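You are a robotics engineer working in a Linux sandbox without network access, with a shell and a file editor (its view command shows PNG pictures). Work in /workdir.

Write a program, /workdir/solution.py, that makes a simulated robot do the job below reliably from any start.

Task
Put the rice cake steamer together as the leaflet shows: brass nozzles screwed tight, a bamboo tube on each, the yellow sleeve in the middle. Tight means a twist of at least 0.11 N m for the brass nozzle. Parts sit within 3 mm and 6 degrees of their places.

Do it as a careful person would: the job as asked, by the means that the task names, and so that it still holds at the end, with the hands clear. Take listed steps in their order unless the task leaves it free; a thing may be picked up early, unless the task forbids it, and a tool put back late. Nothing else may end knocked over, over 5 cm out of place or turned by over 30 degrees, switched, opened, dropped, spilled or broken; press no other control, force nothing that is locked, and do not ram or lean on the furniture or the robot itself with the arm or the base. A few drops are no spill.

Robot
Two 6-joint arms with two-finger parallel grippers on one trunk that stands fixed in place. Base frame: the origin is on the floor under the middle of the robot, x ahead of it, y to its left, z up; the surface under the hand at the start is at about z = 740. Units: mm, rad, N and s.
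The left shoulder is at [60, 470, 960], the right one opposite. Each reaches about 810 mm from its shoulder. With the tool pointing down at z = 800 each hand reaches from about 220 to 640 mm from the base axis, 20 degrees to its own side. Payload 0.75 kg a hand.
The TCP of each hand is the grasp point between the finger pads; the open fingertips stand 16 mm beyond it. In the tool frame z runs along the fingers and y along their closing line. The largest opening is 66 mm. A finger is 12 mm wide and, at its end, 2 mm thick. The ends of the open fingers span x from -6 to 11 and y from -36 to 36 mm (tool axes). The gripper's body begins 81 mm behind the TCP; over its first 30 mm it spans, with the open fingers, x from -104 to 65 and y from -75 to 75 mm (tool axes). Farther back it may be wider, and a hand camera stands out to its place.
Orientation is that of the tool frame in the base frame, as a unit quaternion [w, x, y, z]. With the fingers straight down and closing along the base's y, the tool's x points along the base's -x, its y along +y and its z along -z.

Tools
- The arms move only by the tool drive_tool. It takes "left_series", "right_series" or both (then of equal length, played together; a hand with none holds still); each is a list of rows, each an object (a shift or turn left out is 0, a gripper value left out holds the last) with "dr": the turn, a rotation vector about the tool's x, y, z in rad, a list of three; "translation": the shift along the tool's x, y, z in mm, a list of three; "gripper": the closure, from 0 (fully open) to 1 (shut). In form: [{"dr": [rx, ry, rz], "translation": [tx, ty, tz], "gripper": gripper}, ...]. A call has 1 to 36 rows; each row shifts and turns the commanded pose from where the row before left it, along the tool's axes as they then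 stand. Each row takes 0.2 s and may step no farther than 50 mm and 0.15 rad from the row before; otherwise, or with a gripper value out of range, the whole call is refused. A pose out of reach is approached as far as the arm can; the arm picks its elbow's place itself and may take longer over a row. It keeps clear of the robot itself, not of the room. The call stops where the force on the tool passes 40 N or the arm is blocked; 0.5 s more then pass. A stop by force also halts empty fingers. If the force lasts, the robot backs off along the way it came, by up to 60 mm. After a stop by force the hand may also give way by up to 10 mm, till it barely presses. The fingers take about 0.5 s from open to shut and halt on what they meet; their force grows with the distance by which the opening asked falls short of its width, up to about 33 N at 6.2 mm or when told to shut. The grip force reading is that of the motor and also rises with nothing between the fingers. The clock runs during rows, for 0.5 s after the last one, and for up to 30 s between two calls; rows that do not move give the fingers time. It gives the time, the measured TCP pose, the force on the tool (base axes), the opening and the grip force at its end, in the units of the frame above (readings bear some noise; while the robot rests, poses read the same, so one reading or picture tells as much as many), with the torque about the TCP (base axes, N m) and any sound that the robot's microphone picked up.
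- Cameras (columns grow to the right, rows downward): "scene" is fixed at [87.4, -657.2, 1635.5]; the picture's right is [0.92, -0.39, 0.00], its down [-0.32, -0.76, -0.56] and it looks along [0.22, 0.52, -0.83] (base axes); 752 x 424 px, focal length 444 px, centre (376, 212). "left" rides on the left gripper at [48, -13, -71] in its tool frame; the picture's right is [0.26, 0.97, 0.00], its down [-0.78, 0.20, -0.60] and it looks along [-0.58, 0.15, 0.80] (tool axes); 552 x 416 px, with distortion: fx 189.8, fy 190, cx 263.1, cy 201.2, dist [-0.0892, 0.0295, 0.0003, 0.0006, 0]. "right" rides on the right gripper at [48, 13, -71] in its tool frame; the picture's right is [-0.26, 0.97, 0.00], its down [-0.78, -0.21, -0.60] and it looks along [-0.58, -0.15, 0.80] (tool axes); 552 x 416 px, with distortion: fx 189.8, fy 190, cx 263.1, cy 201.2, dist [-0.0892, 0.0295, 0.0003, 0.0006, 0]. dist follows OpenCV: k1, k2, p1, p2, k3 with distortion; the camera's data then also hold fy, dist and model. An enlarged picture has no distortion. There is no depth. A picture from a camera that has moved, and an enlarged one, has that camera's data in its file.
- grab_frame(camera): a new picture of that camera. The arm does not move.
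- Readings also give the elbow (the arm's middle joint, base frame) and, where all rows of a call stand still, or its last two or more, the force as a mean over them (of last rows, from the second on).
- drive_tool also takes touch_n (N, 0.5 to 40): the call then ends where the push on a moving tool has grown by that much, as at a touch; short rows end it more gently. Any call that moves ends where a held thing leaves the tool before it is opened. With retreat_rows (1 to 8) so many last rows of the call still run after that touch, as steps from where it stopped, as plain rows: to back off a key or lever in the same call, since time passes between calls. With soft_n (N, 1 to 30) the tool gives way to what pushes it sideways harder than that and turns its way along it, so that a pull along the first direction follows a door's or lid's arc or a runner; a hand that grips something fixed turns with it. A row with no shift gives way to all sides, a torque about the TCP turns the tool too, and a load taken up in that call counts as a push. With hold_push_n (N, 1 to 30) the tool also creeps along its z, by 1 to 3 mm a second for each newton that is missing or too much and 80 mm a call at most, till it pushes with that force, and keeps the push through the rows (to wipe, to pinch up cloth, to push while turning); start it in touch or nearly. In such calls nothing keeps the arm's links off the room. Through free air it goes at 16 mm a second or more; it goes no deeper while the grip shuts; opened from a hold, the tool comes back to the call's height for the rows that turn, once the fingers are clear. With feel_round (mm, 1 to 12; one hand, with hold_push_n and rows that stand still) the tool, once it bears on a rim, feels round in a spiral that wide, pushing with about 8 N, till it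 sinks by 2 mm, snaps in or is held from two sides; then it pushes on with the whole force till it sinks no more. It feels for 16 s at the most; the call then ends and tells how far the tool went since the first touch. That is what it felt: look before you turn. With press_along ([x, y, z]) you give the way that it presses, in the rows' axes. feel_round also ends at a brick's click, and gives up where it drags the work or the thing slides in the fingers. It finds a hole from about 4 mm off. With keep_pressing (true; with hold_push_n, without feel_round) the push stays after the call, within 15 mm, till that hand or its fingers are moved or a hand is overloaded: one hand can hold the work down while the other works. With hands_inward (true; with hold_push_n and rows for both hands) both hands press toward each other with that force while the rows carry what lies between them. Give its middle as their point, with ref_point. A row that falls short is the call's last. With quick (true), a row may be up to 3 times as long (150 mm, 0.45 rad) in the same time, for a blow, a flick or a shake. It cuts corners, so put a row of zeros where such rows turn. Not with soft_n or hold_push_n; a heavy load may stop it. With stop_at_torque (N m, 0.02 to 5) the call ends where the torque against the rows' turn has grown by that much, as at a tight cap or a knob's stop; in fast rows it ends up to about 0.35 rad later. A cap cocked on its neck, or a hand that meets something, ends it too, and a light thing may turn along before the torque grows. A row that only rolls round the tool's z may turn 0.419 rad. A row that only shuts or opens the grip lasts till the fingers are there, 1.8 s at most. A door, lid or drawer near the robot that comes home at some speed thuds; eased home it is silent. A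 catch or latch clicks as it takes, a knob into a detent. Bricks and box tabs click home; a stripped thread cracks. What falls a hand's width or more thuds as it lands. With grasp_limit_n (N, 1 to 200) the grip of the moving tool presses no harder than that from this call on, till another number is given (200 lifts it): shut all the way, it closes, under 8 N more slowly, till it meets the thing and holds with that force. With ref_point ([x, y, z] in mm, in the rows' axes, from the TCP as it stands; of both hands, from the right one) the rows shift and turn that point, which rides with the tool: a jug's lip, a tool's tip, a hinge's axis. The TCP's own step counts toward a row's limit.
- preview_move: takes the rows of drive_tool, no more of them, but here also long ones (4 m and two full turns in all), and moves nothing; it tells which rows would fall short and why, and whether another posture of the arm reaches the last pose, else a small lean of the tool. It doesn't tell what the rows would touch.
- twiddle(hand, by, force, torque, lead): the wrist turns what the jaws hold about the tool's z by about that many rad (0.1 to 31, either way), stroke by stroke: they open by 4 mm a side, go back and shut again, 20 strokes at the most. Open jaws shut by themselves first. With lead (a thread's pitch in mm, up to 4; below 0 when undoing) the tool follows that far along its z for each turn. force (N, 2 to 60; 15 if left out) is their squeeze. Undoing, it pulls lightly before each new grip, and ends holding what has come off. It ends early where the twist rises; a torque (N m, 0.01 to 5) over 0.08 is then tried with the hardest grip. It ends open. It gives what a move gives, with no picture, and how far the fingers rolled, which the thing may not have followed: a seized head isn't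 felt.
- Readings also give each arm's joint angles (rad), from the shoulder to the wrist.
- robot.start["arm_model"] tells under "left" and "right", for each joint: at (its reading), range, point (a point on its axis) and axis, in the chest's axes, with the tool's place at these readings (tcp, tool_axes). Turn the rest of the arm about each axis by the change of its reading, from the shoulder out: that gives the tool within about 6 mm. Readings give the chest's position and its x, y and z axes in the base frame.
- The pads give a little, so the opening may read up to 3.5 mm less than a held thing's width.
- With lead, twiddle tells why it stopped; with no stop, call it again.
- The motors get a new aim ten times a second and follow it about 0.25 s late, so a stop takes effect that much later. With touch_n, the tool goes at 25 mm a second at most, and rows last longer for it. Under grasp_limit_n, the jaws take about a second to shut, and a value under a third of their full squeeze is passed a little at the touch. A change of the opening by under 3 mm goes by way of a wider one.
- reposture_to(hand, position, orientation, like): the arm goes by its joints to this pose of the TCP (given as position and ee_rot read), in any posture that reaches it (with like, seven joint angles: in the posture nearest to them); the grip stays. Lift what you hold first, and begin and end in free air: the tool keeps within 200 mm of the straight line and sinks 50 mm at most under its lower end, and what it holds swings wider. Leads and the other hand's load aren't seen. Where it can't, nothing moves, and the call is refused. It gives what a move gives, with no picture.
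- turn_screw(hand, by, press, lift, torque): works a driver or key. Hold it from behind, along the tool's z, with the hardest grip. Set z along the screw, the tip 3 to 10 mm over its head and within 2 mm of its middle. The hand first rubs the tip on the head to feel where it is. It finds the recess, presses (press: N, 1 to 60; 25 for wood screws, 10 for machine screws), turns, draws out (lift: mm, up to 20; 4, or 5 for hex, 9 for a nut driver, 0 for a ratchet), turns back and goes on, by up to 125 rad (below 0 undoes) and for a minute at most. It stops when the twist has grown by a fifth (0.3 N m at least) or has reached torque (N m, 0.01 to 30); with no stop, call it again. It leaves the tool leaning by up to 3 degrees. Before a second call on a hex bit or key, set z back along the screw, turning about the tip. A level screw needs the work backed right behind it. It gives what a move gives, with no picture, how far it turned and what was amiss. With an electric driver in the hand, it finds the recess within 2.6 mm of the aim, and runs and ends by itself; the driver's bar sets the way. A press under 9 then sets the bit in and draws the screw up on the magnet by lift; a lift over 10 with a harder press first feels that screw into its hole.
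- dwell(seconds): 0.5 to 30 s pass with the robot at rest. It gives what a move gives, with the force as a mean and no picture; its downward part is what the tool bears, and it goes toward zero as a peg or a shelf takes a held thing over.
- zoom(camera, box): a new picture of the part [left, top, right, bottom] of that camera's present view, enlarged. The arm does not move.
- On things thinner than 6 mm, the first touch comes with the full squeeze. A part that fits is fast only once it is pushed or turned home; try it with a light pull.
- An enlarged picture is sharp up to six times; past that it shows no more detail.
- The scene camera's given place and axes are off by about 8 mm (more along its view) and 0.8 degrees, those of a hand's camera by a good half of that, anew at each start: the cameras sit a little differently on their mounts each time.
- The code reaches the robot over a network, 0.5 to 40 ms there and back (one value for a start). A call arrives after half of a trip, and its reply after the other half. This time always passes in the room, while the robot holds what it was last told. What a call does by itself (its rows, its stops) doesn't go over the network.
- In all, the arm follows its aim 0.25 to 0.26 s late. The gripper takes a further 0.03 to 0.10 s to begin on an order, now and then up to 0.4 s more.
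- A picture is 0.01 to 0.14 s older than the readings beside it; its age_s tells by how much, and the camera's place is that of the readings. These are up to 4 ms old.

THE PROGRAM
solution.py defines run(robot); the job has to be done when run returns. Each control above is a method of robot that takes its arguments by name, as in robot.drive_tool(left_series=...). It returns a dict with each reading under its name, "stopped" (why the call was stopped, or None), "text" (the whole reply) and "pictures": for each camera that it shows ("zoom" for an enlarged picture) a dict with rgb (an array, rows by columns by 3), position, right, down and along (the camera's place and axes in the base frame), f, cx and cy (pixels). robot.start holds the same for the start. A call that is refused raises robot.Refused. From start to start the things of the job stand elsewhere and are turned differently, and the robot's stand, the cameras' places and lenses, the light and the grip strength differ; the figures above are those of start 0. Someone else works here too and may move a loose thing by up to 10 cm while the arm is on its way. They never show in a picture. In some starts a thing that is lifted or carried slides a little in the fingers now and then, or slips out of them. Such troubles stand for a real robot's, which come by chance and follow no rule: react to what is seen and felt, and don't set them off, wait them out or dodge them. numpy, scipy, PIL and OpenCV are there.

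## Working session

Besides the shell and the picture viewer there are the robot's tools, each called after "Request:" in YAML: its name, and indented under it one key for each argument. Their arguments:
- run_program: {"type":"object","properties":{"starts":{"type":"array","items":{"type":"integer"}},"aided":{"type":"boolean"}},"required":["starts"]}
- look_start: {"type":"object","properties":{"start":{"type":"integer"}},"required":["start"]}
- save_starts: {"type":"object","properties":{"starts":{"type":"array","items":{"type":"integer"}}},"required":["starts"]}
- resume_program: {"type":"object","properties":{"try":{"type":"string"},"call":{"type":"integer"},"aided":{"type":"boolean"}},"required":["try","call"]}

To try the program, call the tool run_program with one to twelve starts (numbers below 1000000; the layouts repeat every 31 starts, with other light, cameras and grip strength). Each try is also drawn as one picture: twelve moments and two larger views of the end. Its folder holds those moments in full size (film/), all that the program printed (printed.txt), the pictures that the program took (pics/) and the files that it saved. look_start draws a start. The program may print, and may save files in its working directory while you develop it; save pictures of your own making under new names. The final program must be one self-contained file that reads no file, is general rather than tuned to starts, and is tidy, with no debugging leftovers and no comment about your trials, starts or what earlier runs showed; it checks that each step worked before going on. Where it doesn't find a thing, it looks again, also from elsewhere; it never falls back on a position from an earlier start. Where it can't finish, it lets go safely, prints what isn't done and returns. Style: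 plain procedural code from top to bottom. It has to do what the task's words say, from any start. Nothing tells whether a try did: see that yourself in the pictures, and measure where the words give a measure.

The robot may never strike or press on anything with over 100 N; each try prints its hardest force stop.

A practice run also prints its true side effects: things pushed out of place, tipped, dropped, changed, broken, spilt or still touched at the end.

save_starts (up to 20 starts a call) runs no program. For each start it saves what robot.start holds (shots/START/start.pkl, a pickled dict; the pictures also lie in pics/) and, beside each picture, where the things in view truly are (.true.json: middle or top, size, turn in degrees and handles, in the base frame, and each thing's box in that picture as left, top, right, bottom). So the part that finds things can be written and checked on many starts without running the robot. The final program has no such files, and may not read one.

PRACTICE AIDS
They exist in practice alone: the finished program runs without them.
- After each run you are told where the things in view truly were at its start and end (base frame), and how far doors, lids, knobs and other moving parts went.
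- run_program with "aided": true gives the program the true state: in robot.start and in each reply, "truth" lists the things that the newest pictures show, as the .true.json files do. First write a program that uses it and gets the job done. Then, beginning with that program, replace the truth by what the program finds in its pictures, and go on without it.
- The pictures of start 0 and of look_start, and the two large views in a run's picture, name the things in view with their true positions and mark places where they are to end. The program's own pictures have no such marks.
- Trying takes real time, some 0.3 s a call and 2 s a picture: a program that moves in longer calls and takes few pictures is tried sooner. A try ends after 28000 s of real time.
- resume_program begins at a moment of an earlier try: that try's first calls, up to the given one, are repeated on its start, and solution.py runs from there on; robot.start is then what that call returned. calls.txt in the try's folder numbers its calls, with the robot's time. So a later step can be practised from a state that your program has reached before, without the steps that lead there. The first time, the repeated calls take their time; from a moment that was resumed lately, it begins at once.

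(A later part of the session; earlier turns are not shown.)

View /workdir/m.png

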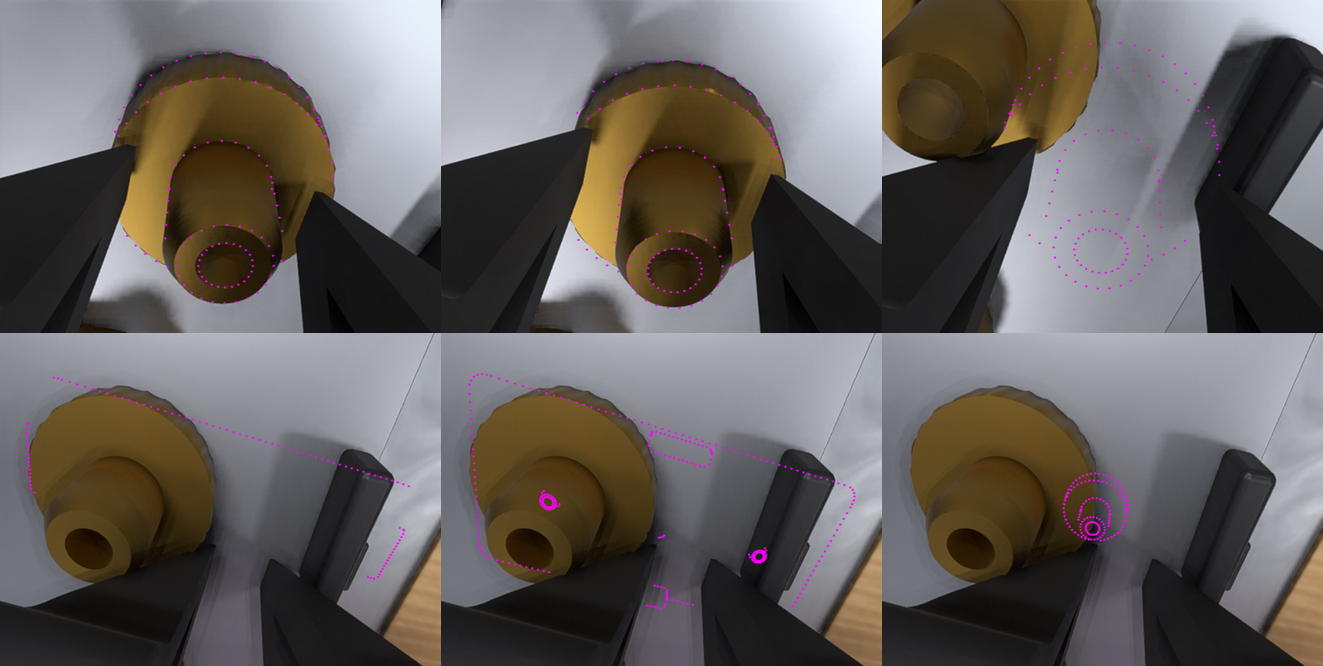

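```bash
cd /workdir; ls; wc -l src/*.py *.py
```

```text
ba.py
base.py
build.sh
cal0.pkl
cal1.pkl
cal13.pkl
cal3.pkl
cal4.pkl
cal6.pkl
cal8.pkl
cal9.pkl
dev.py
dims.py
exp.py
jba.py
kin.py
m.png
m0.png
m1.png
mont.py
obs0.pkl
obs10.pkl
off.py
pics
rl.py
runs
sfm.py
shots
solution.py
src
start0
t_b.py
t_b2.py
t_c.py
t_c0.py
t_d.py
t_f.py
t_fing.py
t_g.py
t_j.py
t_k.py
t_lay.py
t_mont.py
t_tab.py
t_v.py
t_z.py
xlib.py
    95 src/a_core.py
   138 src/b_move.py
   180 src/c_see.py
   154 src/d_calib.py
    21 src/e_parts.py
    77 ba.py
    16 base.py
    28 dev.py
    25 dims.py
    26 exp.py
    55 jba.py
    35 kin.py
    11 mont.py
    45 off.py
    11 rl.py
    55 sfm.py
   718 solution.py
    28 t_b.py
    10 t_b2.py
    10 t_c.py
    15 t_c0.py
     7 t_d.py
    23 t_f.py
    63 t_fing.py
    12 t_g.py
    13 t_j.py
    13 t_k.py
    14 t_lay.py
    15 t_mont.py
    17 t_tab.py
    16 t_v.py
     6 t_z.py
    76 xlib.py
  2028 total
```

```bash
cd /workdir; cat src/a_core.py src/b_move.py
```

```text
import numpy as np
import cv2
from types import SimpleNamespace as Bag
from scipy.spatial.transform import Rotation

SIDE = {"left": 1, "right": -1}
SHOULDER_X, SHOULDER_Y, SHOULDER_Z = 60.0, 470.0, 960.0
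ELBOW_OFFSET, UPPER_ARM, FOREARM, HAND = 59.55, 300.0, 300.0, 199.7
JOINT_LOW = np.array([-3.0, -1.7, 0.45, -2.9, 0.15, -2.95])
JOINT_HIGH = np.array([3.0, 1.2, 2.9, 2.9, 2.15, 2.95])
X, Y, Z = np.eye(3)
S = Bag()


def unit(v):
    return v / np.linalg.norm(v, axis=-1, keepdims=True)


def turn(vector):
    return cv2.Rodrigues(np.asarray(vector, float))[0]


def turn_vector(R):
    return Rotation.from_matrix(R).as_rotvec()


def frame(R, p):
    T = np.eye(4)
    T[:3, :3], T[:3, 3] = R, p
    return T


def shifted(T, shift):
    return frame(T[:3, :3], T[:3, 3] + shift)


def apply(T, points):
    return points @ T[:3, :3].T + T[:3, 3]


def inverse(T):
    return frame(T[:3, :3].T, -T[:3, :3].T @ T[:3, 3])


def pointing(heading, lean=0.0, roll=0.0):
    return turn(heading * Z) @ turn((np.pi - lean) * Y) @ turn(roll * Z)


def shoulder(hand):
    return np.array([SHOULDER_X, SIDE[hand] * SHOULDER_Y, SHOULDER_Z])


def bearing(hand, p):
    d = p[:2] - shoulder(hand)[:2]
    return np.arctan2(d[1], d[0])


def forward(hand, q):
    s = -SIDE[hand]
    upper = turn(s * q[0] * Z) @ turn(q[1] * Y)
    fore = upper @ turn(q[2] * Y)
    R = fore @ turn(s * q[3] * Z) @ turn(q[4] * Y) @ turn(s * q[5] * Z)
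    return frame(R, shoulder(hand) + upper @ [ELBOW_OFFSET, 0, UPPER_ARM] + FOREARM * fore[:, 2] + HAND * R[:, 2])


def backward(hand, T):
    s = -SIDE[hand]
    w = T[:3, 3] - HAND * T[:3, 2] - shoulder(hand)
    span, upper = np.linalg.norm(w), np.hypot(ELBOW_OFFSET, UPPER_ARM)
    if not 100 < span < upper + FOREARM:
        return None
    waist, slope = np.arctan2(w[1], w[0]), np.arctan2(np.hypot(w[0], w[1]), w[2])
    first = slope - np.arccos((upper**2 + span**2 - FOREARM**2) / (2 * upper * span))
    first -= np.arctan2(ELBOW_OFFSET, UPPER_ARM)
    second = slope + np.arccos((FOREARM**2 + span**2 - upper**2) / (2 * FOREARM * span))
    M = (turn(waist * Z) @ turn(second * Y)).T @ T[:3, :3]
    return np.array([s * waist, first, second - first, s * np.arctan2(M[1, 2], M[0, 2]),
                     np.arccos(np.clip(M[2, 2], -1, 1)), s * np.arctan2(M[2, 1], -M[2, 0])])


WIDEST = 66.0
JOINT_BAND = np.array([0.0013, 0.0105, 0.0033, 0.003, 0.0015, 0.0015])
JOINT_STILL = np.array([0.0005, 0.0007, 0.001, 0.004, 0.004, 0.006])


class Trouble(Exception):
    pass


# One finger in the tool's axes, y counted from half of the opening: three edges, and solids that cover it.
FINGER_EDGES = [[(-3.0, 0.3, 13), (-23.05, 6.0, -40)], [(7.9, 3.4, 13.3), (16.54, 22.44, -30)],
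                [(-0.3, 0.05, 16), (5.9, 0.2, 16)]]
FINGER_HULLS = [[(-1.8, 0, 16), (7.4, 0.2, 16), (7.4, 2.2, 16), (16.5, 22.4, -30), (19, 7, -45), (-30, 7.5, -56), (-20, 30, -45)],
                [(16.5, 8, -30), (20, 22, -33), (20, 44, -37), (24, 44, -48), (24, 8, -48), (-30, 7.5, -56),
                 (-30, 7, -85), (10, 7, -80), (10, 50, -75)]]


# ---------------------------------------------------------------- moving the arms

def read_pose(hand):
    w, x, y, z = S.reply[hand + "_ee_rot"]
    return frame(Rotation.from_quat([x, y, z, w]).as_matrix(), S.reply[hand + "_position"])


def joints(hand):
    """The motors' angles, refined by the finer reading of the tool's pose."""
    coarse = np.array(S.reply[hand + "_joint angles"])[[0, 1, 3, 4, 5, 6]]
    fine = backward(hand, read_pose(hand))
    return fine if fine is not None and np.abs(fine - coarse).max() < 0.02 else coarse


def tool(hand):
    """Where the tool truly is."""
    return forward(hand, joints(hand) + S.arm[hand].offsets)


def opening(hand):
    return S.reply[hand + "_opening"]


def reachable(hand, T):
    q = backward(hand, T)
    return q is not None and (q > JOINT_LOW).all() and (q < JOINT_HIGH).all()


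def forget_aim(hand):
    """After a call that steered by itself, the aim is taken to lie where the arm stands."""
    arm = S.arm[hand]
    arm.aim, arm.middle, arm.way = joints(hand), np.zeros(6), np.zeros(6)


def row(A, B):
    D = inverse(A) @ B
    return {"translation": D[:3, 3].tolist(), "dr": turn_vector(D[:3, :3]).tolist()}


def between(A, B, share):
    R = A[:3, :3] @ turn(share * turn_vector(A[:3, :3].T @ B[:3, :3]))
    return frame(R, A[:3, 3] + share * (B[:3, 3] - A[:3, 3]))


def gap(A, B):
    return np.linalg.norm(A[:3, 3] - B[:3, 3]), np.linalg.norm(turn_vector(A[:3, :3].T @ B[:3, :3]))


def follow(hand, poses, **options):
    """Drive through the poses. Each joint's aim leads by its friction band in the way that it moves."""
    arm = S.arm[hand]
    start = last = joints(hand)
    aim, way, rows = arm.aim, arm.way, []
    lead, turned = arm.aim - start, start
    for T in poses:
        q = backward(hand, T)
        if q is None:
            raise Trouble("a pose is out of reach")
        q = q - arm.offsets
        moving = np.abs(q - last) > JOINT_STILL
        flips = moving & (np.sign(q - last) != way)
        way = np.where(moving, np.sign(q - last), way)
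        lead = np.where(flips, arm.middle + way * arm.band, lead)
        turned, last = np.where(flips, last, turned), np.where(moving, q, last)
        A, B = forward(hand, aim), forward(hand, last + lead)
        far, angle = gap(A, B)
        n = int(max(far / 48, angle / 0.145)) + 1
        rows += [row(between(A, B, k / n), between(A, B, (k + 1) / n)) for k in range(n)]
        aim = last + lead
    rows.append({})
    for k in range(0, len(rows), 36):
        S.reply = S.robot.drive_tool(**{hand + "_series": rows[k:k + 36]}, **options)
        if S.reply["stopped"]:
            forget_aim(hand)
            return False
    q = joints(hand)
    moved = (q - turned) * way > 0.003
    arm.middle = np.where(moved, aim - q - way * arm.band, arm.middle)
    arm.aim, arm.way = aim, way
    return True


def eased(far, angle, speed):
    """Shares of a way, one for each row, that begin and end gently."""
    n = int(np.ceil(max(far / (0.2 * speed), angle / (0.2 * speed / 300), 1)))
    steps = np.ones(n) if n < 3 else np.r_[0.3, 0.7, np.ones(n - 2), 0.7, 0.3]
    return np.cumsum(steps) / steps.sum()


def line(hand, T, speed=120, **options):
    """Move straight to a pose."""
    A = tool(hand)
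    return follow(hand, [between(A, T, s) for s in eased(*gap(A, T), speed)], **options)


def settle(hand, T, point=np.zeros(3), within=0.6, rounds=6):
    """Correct what the soft joints leave over, till a point of the tool frame is where T has it."""
    for _ in range(rounds):
        A = tool(hand)
        miss, askew = apply(T, point) - apply(A, point), gap(A, T)[1] > 0.015
        if np.linalg.norm(miss * [1, 1, 0.5]) < within and not askew:
            return
        follow(hand, [T if askew else shifted(A, 0.9 * miss)])


def swing_path(hand, A, B, speed):
    """Poses from A to B with the wrist going round the shoulder, which keeps them in reach."""
    ends = []
    for T in (A, B):
        w = T[:3, 3] - HAND * T[:3, 2] - shoulder(hand)
        waist = np.arctan2(w[1], w[0])
        lean = turn_vector(turn(-waist * Z) @ T[:3, :3] @ turn(np.pi * Y))
        z = turn(-waist * Z) @ T[:3, 2]
        tilt = np.cross(-Z, z)
        tilt *= np.arccos(np.clip(-z[2], -1, 1)) / max(np.linalg.norm(tilt), 1e-9)
        x = (turn(tilt).T @ turn(lean))[:, 0]
        ends.append(np.r_[waist, np.hypot(w[0], w[1]), w[2], tilt, np.arctan2(x[1], x[0])])
    far, angle = gap(A, B)
    poses = []
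    for s in eased(far, max(angle, abs(ends[1][6] - ends[0][6]) * 0.8), speed):
        waist, out, up, *tilt, roll = ends[0] + s * (ends[1] - ends[0])
        R = turn(waist * Z) @ turn(tilt) @ turn(roll * Z) @ turn(np.pi * Y)
        poses.append(frame(R, shoulder(hand) + turn(waist * Z) @ [out, 0, up] + HAND * R[:, 2]))
    return poses


def swing(hand, T, speed=180):
    return follow(hand, swing_path(hand, tool(hand), T, speed))


def jaws(hand, width, **options):
    S.reply = S.robot.drive_tool(**{hand + "_series": [{"gripper": float(1 - width / WIDEST)}]}, **options)


def rest(seconds=0.5):
    S.reply = S.robot.dwell(seconds=seconds)
```

```bash
cd /workdir; cat src/c_see.py src/d_calib.py src/e_parts.py
```

```text
# ---------------------------------------------------------------- pictures, outlines and fits

def make_view(picture, camera, hand, width):
    """A picture with its camera's true pose and its colour gradients."""
    rgb = picture["rgb"]
    soft = np.log(cv2.GaussianBlur(rgb.astype(np.float32), (0, 0), 0.8) + 30)
    gx, gy = (cv2.Sobel(soft, cv2.CV_32F, a, 1 - a, scale=0.125) for a in (1, 0))
    k1, k2, p1, p2 = np.array(picture.get("dist", np.zeros(5)), float)[:4]
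    grain = np.percentile(np.linalg.norm(gx[::3, ::3], axis=2), 30)
    return Bag(rgb=rgb, gx=gx, gy=gy, hand=hand, width=width, camera=camera, lens=(k1, k2, p1, p2),
               f=np.array([picture["f"], picture.get("fy", picture["f"])]),
               centre=np.array([picture["cx"], picture["cy"]]), faint=max(0.012, 3.5 * grain),
               usable=np.ones(rgb.shape[:2], bool))


def project(view, points):
    """Pixels and depths of points. What lies outside of the lens's field gets a pixel off the picture."""
    v = (points - view.camera[:3, 3]) @ view.camera[:3, :3]
    depth = np.maximum(v[..., 2], 1e-3)
    x, y = np.clip(v[..., 0] / depth, -2.3, 2.3), np.clip(v[..., 1] / depth, -2.3, 2.3)
    k1, k2, p1, p2 = view.lens
    r = x * x + y * y
    bulge = 1 + r * (k1 + k2 * r)
    pixels = np.stack([x * bulge + 2 * p1 * x * y + p2 * (r + 2 * x * x),
                       y * bulge + p1 * (r + 2 * y * y) + 2 * p2 * x * y], -1)
    return pixels * view.f + view.centre, depth


def lookup(image, pixels, outside=0):
    u, v = np.rint(pixels[..., 0]).astype(int), np.rint(pixels[..., 1]).astype(int)
    inside = (u >= 2) & (v >= 2) & (u < image.shape[1] - 2) & (v < image.shape[0] - 2)
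    values = image[np.where(inside, v, 0), np.where(inside, u, 0)]
    values[~inside] = outside
    return values


def loop(half_x, half_y, radius, z, x=0.0, y=0.0, spacing=2.5):
    """Points and tangents round a level rectangle with round corners."""
    a = np.linspace(0, 2 * np.pi, max(24, 4 * int(np.pi * radius / spacing / 2)), endpoint=False) + 0.01
    c, s = np.cos(a), np.sin(a)
    parts = [np.c_[x + np.sign(c) * (half_x - radius) + radius * c,
                   y + np.sign(s) * (half_y - radius) + radius * s, z + 0 * a, -s, c, 0 * a]]
    for sign in (1, -1):
        if half_x > radius:
            parts.append(stroke([x - half_x + radius, y + sign * half_y, z], [x + half_x - radius, y + sign * half_y, z], 4))
        if half_y > radius:
            parts.append(stroke([x + sign * half_x, y - half_y + radius, z], [x + sign * half_x, y + half_y - radius, z], 4))
    return np.vstack(parts)


def ring(radius, z, x=0.0, y=0.0):
    return loop(radius, radius, radius, z, x, y)


def stroke(a, b, spacing=2.5):
    a, b = np.array(a, float), np.array(b, float)
    n = max(2, int(np.linalg.norm(b - a) / spacing))
    return np.c_[a + (b - a) * ((np.arange(n)[:, None] + 0.5) / n), np.tile(unit(b - a), (n, 1))]


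def shape(lines=(), rods=(), blocks=(), slabs=()):
    """Edges (lines), upright cylinders (x, y, radius, foot, top) and boxes (low, high corner).

    Rods and blocks show their silhouettes and hide what is behind them; slabs only hide."""
    return Bag(lines=list(lines), rods=list(rods), blocks=list(blocks), slabs=list(slabs))


def hidden(form, eye, points):
    """Which points the form's solids hide from the eye; all in the form's frame."""
    d = points - eye
    d = np.where(np.abs(d) < 1e-9, 1e-9, d)
    out = np.zeros(len(points), bool)
    for low, high in form.blocks + form.slabs:
        a, b = (np.add(low, 0.3) - eye) / d, (np.subtract(high, 0.3) - eye) / d
        near, far = np.minimum(a, b).max(1), np.maximum(a, b).min(1)
        out |= (near < far) & (near < 1) & (far > 0)
    for x, y, radius, foot, top in form.rods:
        e = eye[:2] - [x, y]
        flat = (d[:, :2] ** 2).sum(1)
        mid = -(d[:, :2] @ e) / flat
        half = np.sqrt(np.maximum(mid**2 - (e @ e - (radius - 0.3) ** 2) / flat, 0))
        a, b = (foot + 0.3 - eye[2]) / d[:, 2], (top - 0.3 - eye[2]) / d[:, 2]
        near, far = np.maximum(mid - half, np.minimum(a, b)), np.minimum(mid + half, np.maximum(a, b))
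        out |= (near < far) & (near < 1) & (far > 0)
    return out


def outline(form, eye):
    """Points and tangents of the edges that an eye sees; all in the form's frame."""
    parts = list(form.lines)
    for x, y, radius, foot, top in form.rods:
        e = eye[:2] - [x, y]
        if np.linalg.norm(e) > radius + 1:
            for sign in (1, -1):
                a = np.arctan2(e[1], e[0]) + sign * np.arccos(radius / np.linalg.norm(e))
                p = [x + radius * np.cos(a), y + radius * np.sin(a)]
                parts.append(stroke([*p, foot], [*p, top], 3.5))
    for low, high in form.blocks:
        faces = [(low, np.less(eye, low)), (high, np.greater(eye, high))]
        for k in range(3):
            i, j = (k + 1) % 3, (k + 2) % 3
            for at_i, shows_i in faces:
                for at_j, shows_j in faces:
                    if shows_i[i] != shows_j[j]:
                        a, b = np.zeros(3), np.zeros(3)
                        a[[i, j, k]], b[[i, j, k]] = (at_i[i], at_j[j], low[k] + 1), (at_i[i], at_j[j], high[k] - 1)
                        parts.append(stroke(a, b))
    edges = np.vstack(parts)
    return edges[~hidden(form, eye, edges[:, :3])]


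def visible_edges(view, form, T, others):
    eye = view.camera[:3, 3]
    edges = outline(form, apply(inverse(T), eye))
    points, tangents = apply(T, edges[:, :3]), edges[:, 3:] @ T[:3, :3].T
    shown = lookup(view.usable, project(view, points)[0], False)
    for other in others:
        back = inverse(other.pose)
        shown &= ~hidden(other.form, apply(back, eye), apply(back, points))
    return points[shown], tangents[shown]


def match_edges(view, points, tangents, reach):
    """For each point: how far the picture's edge lies beside it (mm), how clear it is, and
    how that distance changes as the point moves."""
    pixels, depth = project(view, points)
    slope = np.stack([project(view, points + 0.1 * e)[0] - pixels for e in np.eye(3)], -1) / 0.1
    along = unit(np.einsum("nij,nj->ni", slope, tangents) + 1e-9)
    across = np.c_[-along[:, 1], along[:, 0]]
    pull = np.einsum("ni,nij->nj", across, slope)
    scale = np.linalg.norm(pull, axis=1)
    span = np.maximum(reach * scale, 1.6)
    steps = np.arange(-np.ceil(min(span.max(), 60)) - 1, np.ceil(min(span.max(), 60)) + 1.1, 0.7)
    steps -= steps.mean()
    at = (pixels[:, None] + steps[:, None] * across[:, None]).astype(np.float32)
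    gx, gy = (cv2.remap(g, at, None, cv2.INTER_LINEAR) for g in (view.gx, view.gy))
    a, b = across[:, :1, None], across[:, 1:, None]
    crossing = np.linalg.norm(gx * a + gy * b, axis=2)
    strength = (crossing - 1.5 * np.linalg.norm(gy * a - gx * b, axis=2)) * lookup(view.usable, at, False)
    left, mid, right = crossing[:, :-2], crossing[:, 1:-1], crossing[:, 2:]
    strength, steps = strength[:, 1:-1], steps[1:-1]
    peaks = (mid >= left) & (mid > right) & (strength > 0.5 * view.faint)
    clear = strength / (np.abs(strength) + view.faint)
    merit = peaks * clear * np.exp(-0.7 * (steps / span[:, None]) ** 2) * (np.abs(steps) <= span[:, None])
    n, best = np.arange(len(points)), merit.argmax(1)
    fine = 0.35 * (right - left)[n, best] / np.maximum((2 * mid - left - right)[n, best], 1e-9)
    found = merit[n, best] > 0
    return np.where(found, steps[best] + fine, 0) / scale, found * clear[n, best], pull / scale[:, None], scale


def fit(views, form, T, shift=(5, 5, 5), tilt=(0, 0, 0), reaches=(4, 3, 2, 1.2, 1.0), others=(), prior=None):
    """Move a pose till the form's outline lies on the pictures' edges.

    shift (mm) and tilt (degrees) tell how far it may be from the prior, along the base's axes.
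    Gives the pose, the share of the outline that matches, and the number of points on it."""
    prior = T if prior is None else prior
    firm = 1 / (np.r_[shift, np.radians(tilt)] + 1e-5) ** 2
    share, count = 0.0, 0
    for reach in reaches:
        found = []
        for view in views:
            points, tangents = visible_edges(view, form, T, others)
            if len(points) >= 8:
                off, clear, pull, scale = match_edges(view, points, tangents, reach)
                found.append(np.c_[off, clear, scale, pull, np.cross(points - T[:3, 3], pull)])
        if not found:
            return T, 0.0, 0
        found = np.vstack(found)
        off, clear, scale, J = found[:, 0], found[:, 1], found[:, 2], found[:, 3:]
        spread = np.hypot(0.3, 0.4 / scale)
        away = np.r_[T[:3, 3] - prior[:3, 3], turn_vector(T[:3, :3] @ prior[:3, :3].T)]
        step = np.zeros(6)
        for loose in (0.6 * reach, 0.4 * reach, 0.25 * reach, 0.25 * reach):
            w = clear / (1 + ((off - J @ step) / np.maximum(loose, spread)) ** 2) ** 2 / spread**2 / 6
            step = np.linalg.solve(J.T @ (J * w[:, None]) + np.diag(firm), J.T @ (w * off) - firm * away)
        T = frame(turn(step[3:]) @ T[:3, :3], T[:3, 3] + step[:3])
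        share, count = np.mean(clear * np.exp(-0.5 * ((off - J @ step) / (1.3 * spread)) ** 2)), len(off)
    return T, share, count


# ---------------------------------------------------------------- where the cameras and the hands truly are

def given_pose(picture):
    axes = np.array([picture["right"], picture["down"], picture["along"]], float).T
    return frame(Rotation.from_matrix(axes).as_matrix(), picture["position"])


def finger_points(points, side, width):
    return (np.array(points, float) + [0, width / 2, 0]) * [1, side, 1]


def finger_edges(width):
    return [stroke(*finger_points(edge, side, width), 1.5) for side in (1, -1) for edge in FINGER_EDGES]


def mask_fingers(view, mount):
    seen_from_tool = Bag(**{**vars(view), "camera": mount})
    mask = np.zeros(view.usable.shape, np.uint8)
    for side in (1, -1):
        for hull in FINGER_HULLS:
            corners = finger_points(hull, side, view.width)
            shares = np.linspace(0, 1, 5)[:, None, None, None]
            cloud = (corners + shares * (corners[:, None] - corners)).reshape(-1, 3)
            cv2.fillConvexPoly(mask, cv2.convexHull(np.rint(project(seen_from_tool, cloud)[0]).astype(np.int32)), 1)
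    margin = 2 * int(view.f[0] / 70) + 1
    view.usable = cv2.dilate(mask, np.ones((margin, margin), np.uint8)) == 0


def place_view(view):
    """Give a view its camera's true pose, from the motors' angles and what the calibration knows."""
    arm = S.arm[view.hand]
    view.camera = forward(view.hand, view.joints + arm.offsets) @ arm.mount


def hand_view(hand, picture):
    view = make_view(picture, None, hand, opening(hand))
    view.joints = backward(hand, given_pose(picture) @ inverse(S.arm[hand].given_mount))
    if view.joints is None or np.abs(view.joints - joints(hand)).max() > 0.03:
        view.joints = joints(hand)
    place_view(view)
    mask_fingers(view, S.arm[hand].mount)
    return view


def find_mount(hand, pictures, nominal):
    """The camera's pose on the hand, from the open fingers: they alone stay put in all pictures."""
    steady = np.percentile(np.array([p["rgb"] for p in pictures]), 70, axis=0).astype(np.uint8)
    view = make_view({**pictures[0], "rgb": steady}, nominal, hand, WIDEST)
    light = cv2.GaussianBlur(np.log(steady.mean(2, dtype=np.float32) + 20), (0, 0), 1.5)
    edges = finger_edges(WIDEST)
    inward = np.vstack([np.tile(d, (len(e), 1)) for e, d in zip(edges, [X, -X, -Z] * 2)])[::2] * 1.5
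    points = np.vstack(edges)[::2, :3]
    across = np.arange(-14, 14.1, 1.0)
    best, offset = -np.inf, None
    for along in np.arange(-26, 26.1, 2.0):
        shifts = np.stack(np.meshgrid(across, across, [along]), -1).reshape(-1, 1, 3) @ nominal[:3, :3].T
        outer, inner = (lookup(light, project(view, points + s * inward - shifts)[0]) for s in (-1, 1))
        contrast = (outer - inner).clip(-1, 0.8).mean(1)
        if contrast.max() > best:
            best, offset = contrast.max(), shifts[contrast.argmax(), 0]
    place = nominal[:3, 3]
    fingers = shape([e - np.r_[place + offset, 0, 0, 0] for e in edges])
    T, share, _ = fit([view], fingers, frame(np.eye(3), place), (8, 8, 8), (0.35,) * 3, (3, 2, 1.5, 1, 0.7, 0.7))
    if share < 0.4:
        raise Trouble(f"the {hand} camera doesn't show its fingers clearly")
    return frame(np.eye(3), place + offset) @ inverse(T) @ nominal


def rays(view, pixels):
    K = np.array([[view.f[0], 0, view.centre[0]], [0, view.f[1], view.centre[1]], [0, 0, 1]])
    flat = cv2.undistortPointsIter(np.array(pixels, float)[:, None], K, np.array(view.lens), None, None, (3, 40, 1e-9))
    return np.c_[flat[:, 0], np.ones(len(flat))]


def tie_points(views):
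    """Spots that show in three or more views: rows of (spot, view, ray in the camera's axes)."""
    sift, matcher, found, root = cv2.SIFT_create(1500, contrastThreshold=0.01), cv2.BFMatcher(), [], {}
    for view in views:
        free = cv2.erode(view.usable.astype(np.uint8), np.ones((7, 7), np.uint8))
        keys, looks = sift.detectAndCompute(cv2.cvtColor(view.rgb, cv2.COLOR_RGB2GRAY), free)
        looks = np.sqrt(looks / looks.sum(1, keepdims=True))
        found.append((rays(view, [k.pt for k in keys]), looks))

    def leader(key):
        while root.setdefault(key, key) != key:
            key = root[key]
        return key

    for i, a in enumerate(views):
        for j, b in enumerate(views[:i]):
            base = b.camera[:3, 3] - a.camera[:3, 3]
            if np.linalg.norm(base) > 400:
                continue
            pairs = np.array([(m.queryIdx, m.trainIdx) for m, n in matcher.knnMatch(found[i][1], found[j][1], k=2)
                              if m.distance < 0.78 * n.distance], int).reshape(-1, 2)
            u, v = found[i][0][pairs[:, 0]], found[j][0][pairs[:, 1]]
            fair = np.abs((unit(np.cross(base, u @ a.camera[:3, :3].T)) * unit(v @ b.camera[:3, :3].T)).sum(1)) < 0.25
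            if fair.sum() < 12:
                continue
            agree = cv2.findEssentialMat(u[fair, :2], v[fair, :2], np.eye(3), cv2.RANSAC, 0.999, 0.9 / a.f[0])[1]
            if agree is not None and agree.sum() >= 12:
                for m, n in pairs[fair][agree[:, 0] > 0]:
                    root[leader((i, m))] = leader((j, n))
    tracks = {}
    for key in list(root):
        tracks.setdefault(leader(key), []).append(key)
    tracks = [t for t in tracks.values() if len({i for i, _ in t}) == len(t) >= 3]
    return np.array([(k, i, *unit(found[i][0][m])) for k, track in enumerate(tracks) for i, m in track])


def triangulate(ties, cameras, weights):
    """The spots, and for each sighting its miss (rad) and its distance."""
    spot, T = ties[:, 0].astype(int), cameras[ties[:, 1].astype(int)]
    d = np.einsum("nij,nj->ni", T[:, :3, :3], ties[:, 2:])
    A = (np.eye(3) - d[:, :, None] * d[:, None, :]) * weights[:, None, None]
    rows = np.c_[A.reshape(-1, 9), np.einsum("nij,nj->ni", A, T[:, :3, 3])]
    sums = np.stack([np.bincount(spot, column) for column in rows.T], 1)
    spots = np.linalg.solve(sums[:, :9].reshape(-1, 3, 3) + 1e-9 * np.eye(3), sums[:, 9:, None])[..., 0]
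    v = spots[spot] - T[:, :3, 3]
    return spots, np.cross(unit(v), d), np.linalg.norm(v, axis=1)


def calibrate(views):
    """Find the joints' offsets that make all views agree. Gives the well-seen spots of the room."""
    ties = tie_points(views)
    if len(ties) < 150:
        raise Trouble("the pictures have too little in common to calibrate the arms")
    spread = np.tile(np.r_[np.radians([0.4, 0.7, 1.0, 2.5, 2.5, 2.5]), [0.4] * 3, np.radians([0.25] * 3)], 2)

    def arms(x):
        return {hand: (y[:6], frame(turn(y[9:]) @ S.arm[hand].mount[:3, :3], S.arm[hand].mount[:3, 3] + y[6:9]))
                for hand, y in zip(SIDE, (x * spread).reshape(2, -1))}

    def solve(x, weights):
        a = arms(x)
        return triangulate(ties, np.array([forward(v.hand, v.joints + a[v.hand][0]) @ a[v.hand][1] for v in views]), weights)

    x, trust, near = np.zeros(len(spread)), np.ones(len(ties)), 1.0
    for _ in range(14):
        spots, miss, distance = solve(x, trust * near)
        miss = np.linalg.norm(miss, axis=1)
        trust, near = 1 / (1 + (miss / max(0.002, 1.5 * np.median(miss))) ** 2), (300 / distance.clip(100, 3000)) ** 2
        r = [(solve(x + 1e-3 * e, trust * near)[1] * np.sqrt(trust)[:, None]).ravel() / 0.012
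             for e in np.vstack([0 * x, np.eye(len(x))])]
        J = (np.array(r[1:]) - r[0]).T / 1e-3
        x -= np.linalg.solve(J.T @ J + np.eye(len(x)), J.T @ r[0] + x)
    for hand, (offsets, mount) in arms(x).items():
        S.arm[hand].offsets, S.arm[hand].mount = offsets, mount
    for view in views:
        place_view(view)
    S.dbg = (x * spread, np.median(miss) * 190, len(ties))
    return spots[np.bincount(ties[:, 0].astype(int), miss > 0.006) == 0]


# ---------------------------------------------------------------- the parts, each from the middle of its foot

TABLE, BOARD_TOP = 740.0, 750.0
RIM, SKIRT, PLATE, STUD_TOP, STUD_STEP, TAB_Y, TAB_TOP = 65.0, 8.0, 12.0, 21.1, 70.0, 50.9, 29.0
DISC_TOP = 12.0
STUDS = (-STUD_STEP, 0.0, STUD_STEP)
FORMS = {
    "boiler": shape([loop(115, 55, 8.5, RIM), loop(113, 53, 6.5, RIM)],
                    blocks=[([115, -21.6, 43], [133, 21.6, 48]), ([-133, -21.6, 43], [-115, 21.6, 48])],
                    slabs=[([-115, -55, 0], [115, 55, RIM - 1])]),
    "lid": shape([loop(116.4, 56.8, 9.5, PLATE)] + [ring(r, STUD_TOP, x) for x in STUDS for r in (4.7, 3.3)],
                 [(x, 0, 5.8, PLATE, STUD_TOP - 2) for x in STUDS],
                 [([-17.4, y - 3.5, PLATE], [17.4, y + 3.5, TAB_TOP]) for y in (-TAB_Y, TAB_Y)],
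                 [([-116, -56, SKIRT], [116, 56, PLATE])]),
    "nozzle": shape([ring(19.9, 0), ring(19.65, DISC_TOP), ring(9, DISC_TOP), ring(7, 35), ring(3.95, 35)],
                    [(0, 0, 19.9, 0, DISC_TOP - 0.2), (0, 0, 9, DISC_TOP, 31)]),
    "tube": shape([ring(r, z) for r in (13.9, 10.3) for z in (0.5, 109.5)], [(0, 0, 14, 0.5, 109.5)]),
    "sleeve": shape([ring(18.2, 0), ring(15, 0), ring(18.2, 55), ring(15, 55)], [(0, 0, 19, 0.5, 54)]),
}
```

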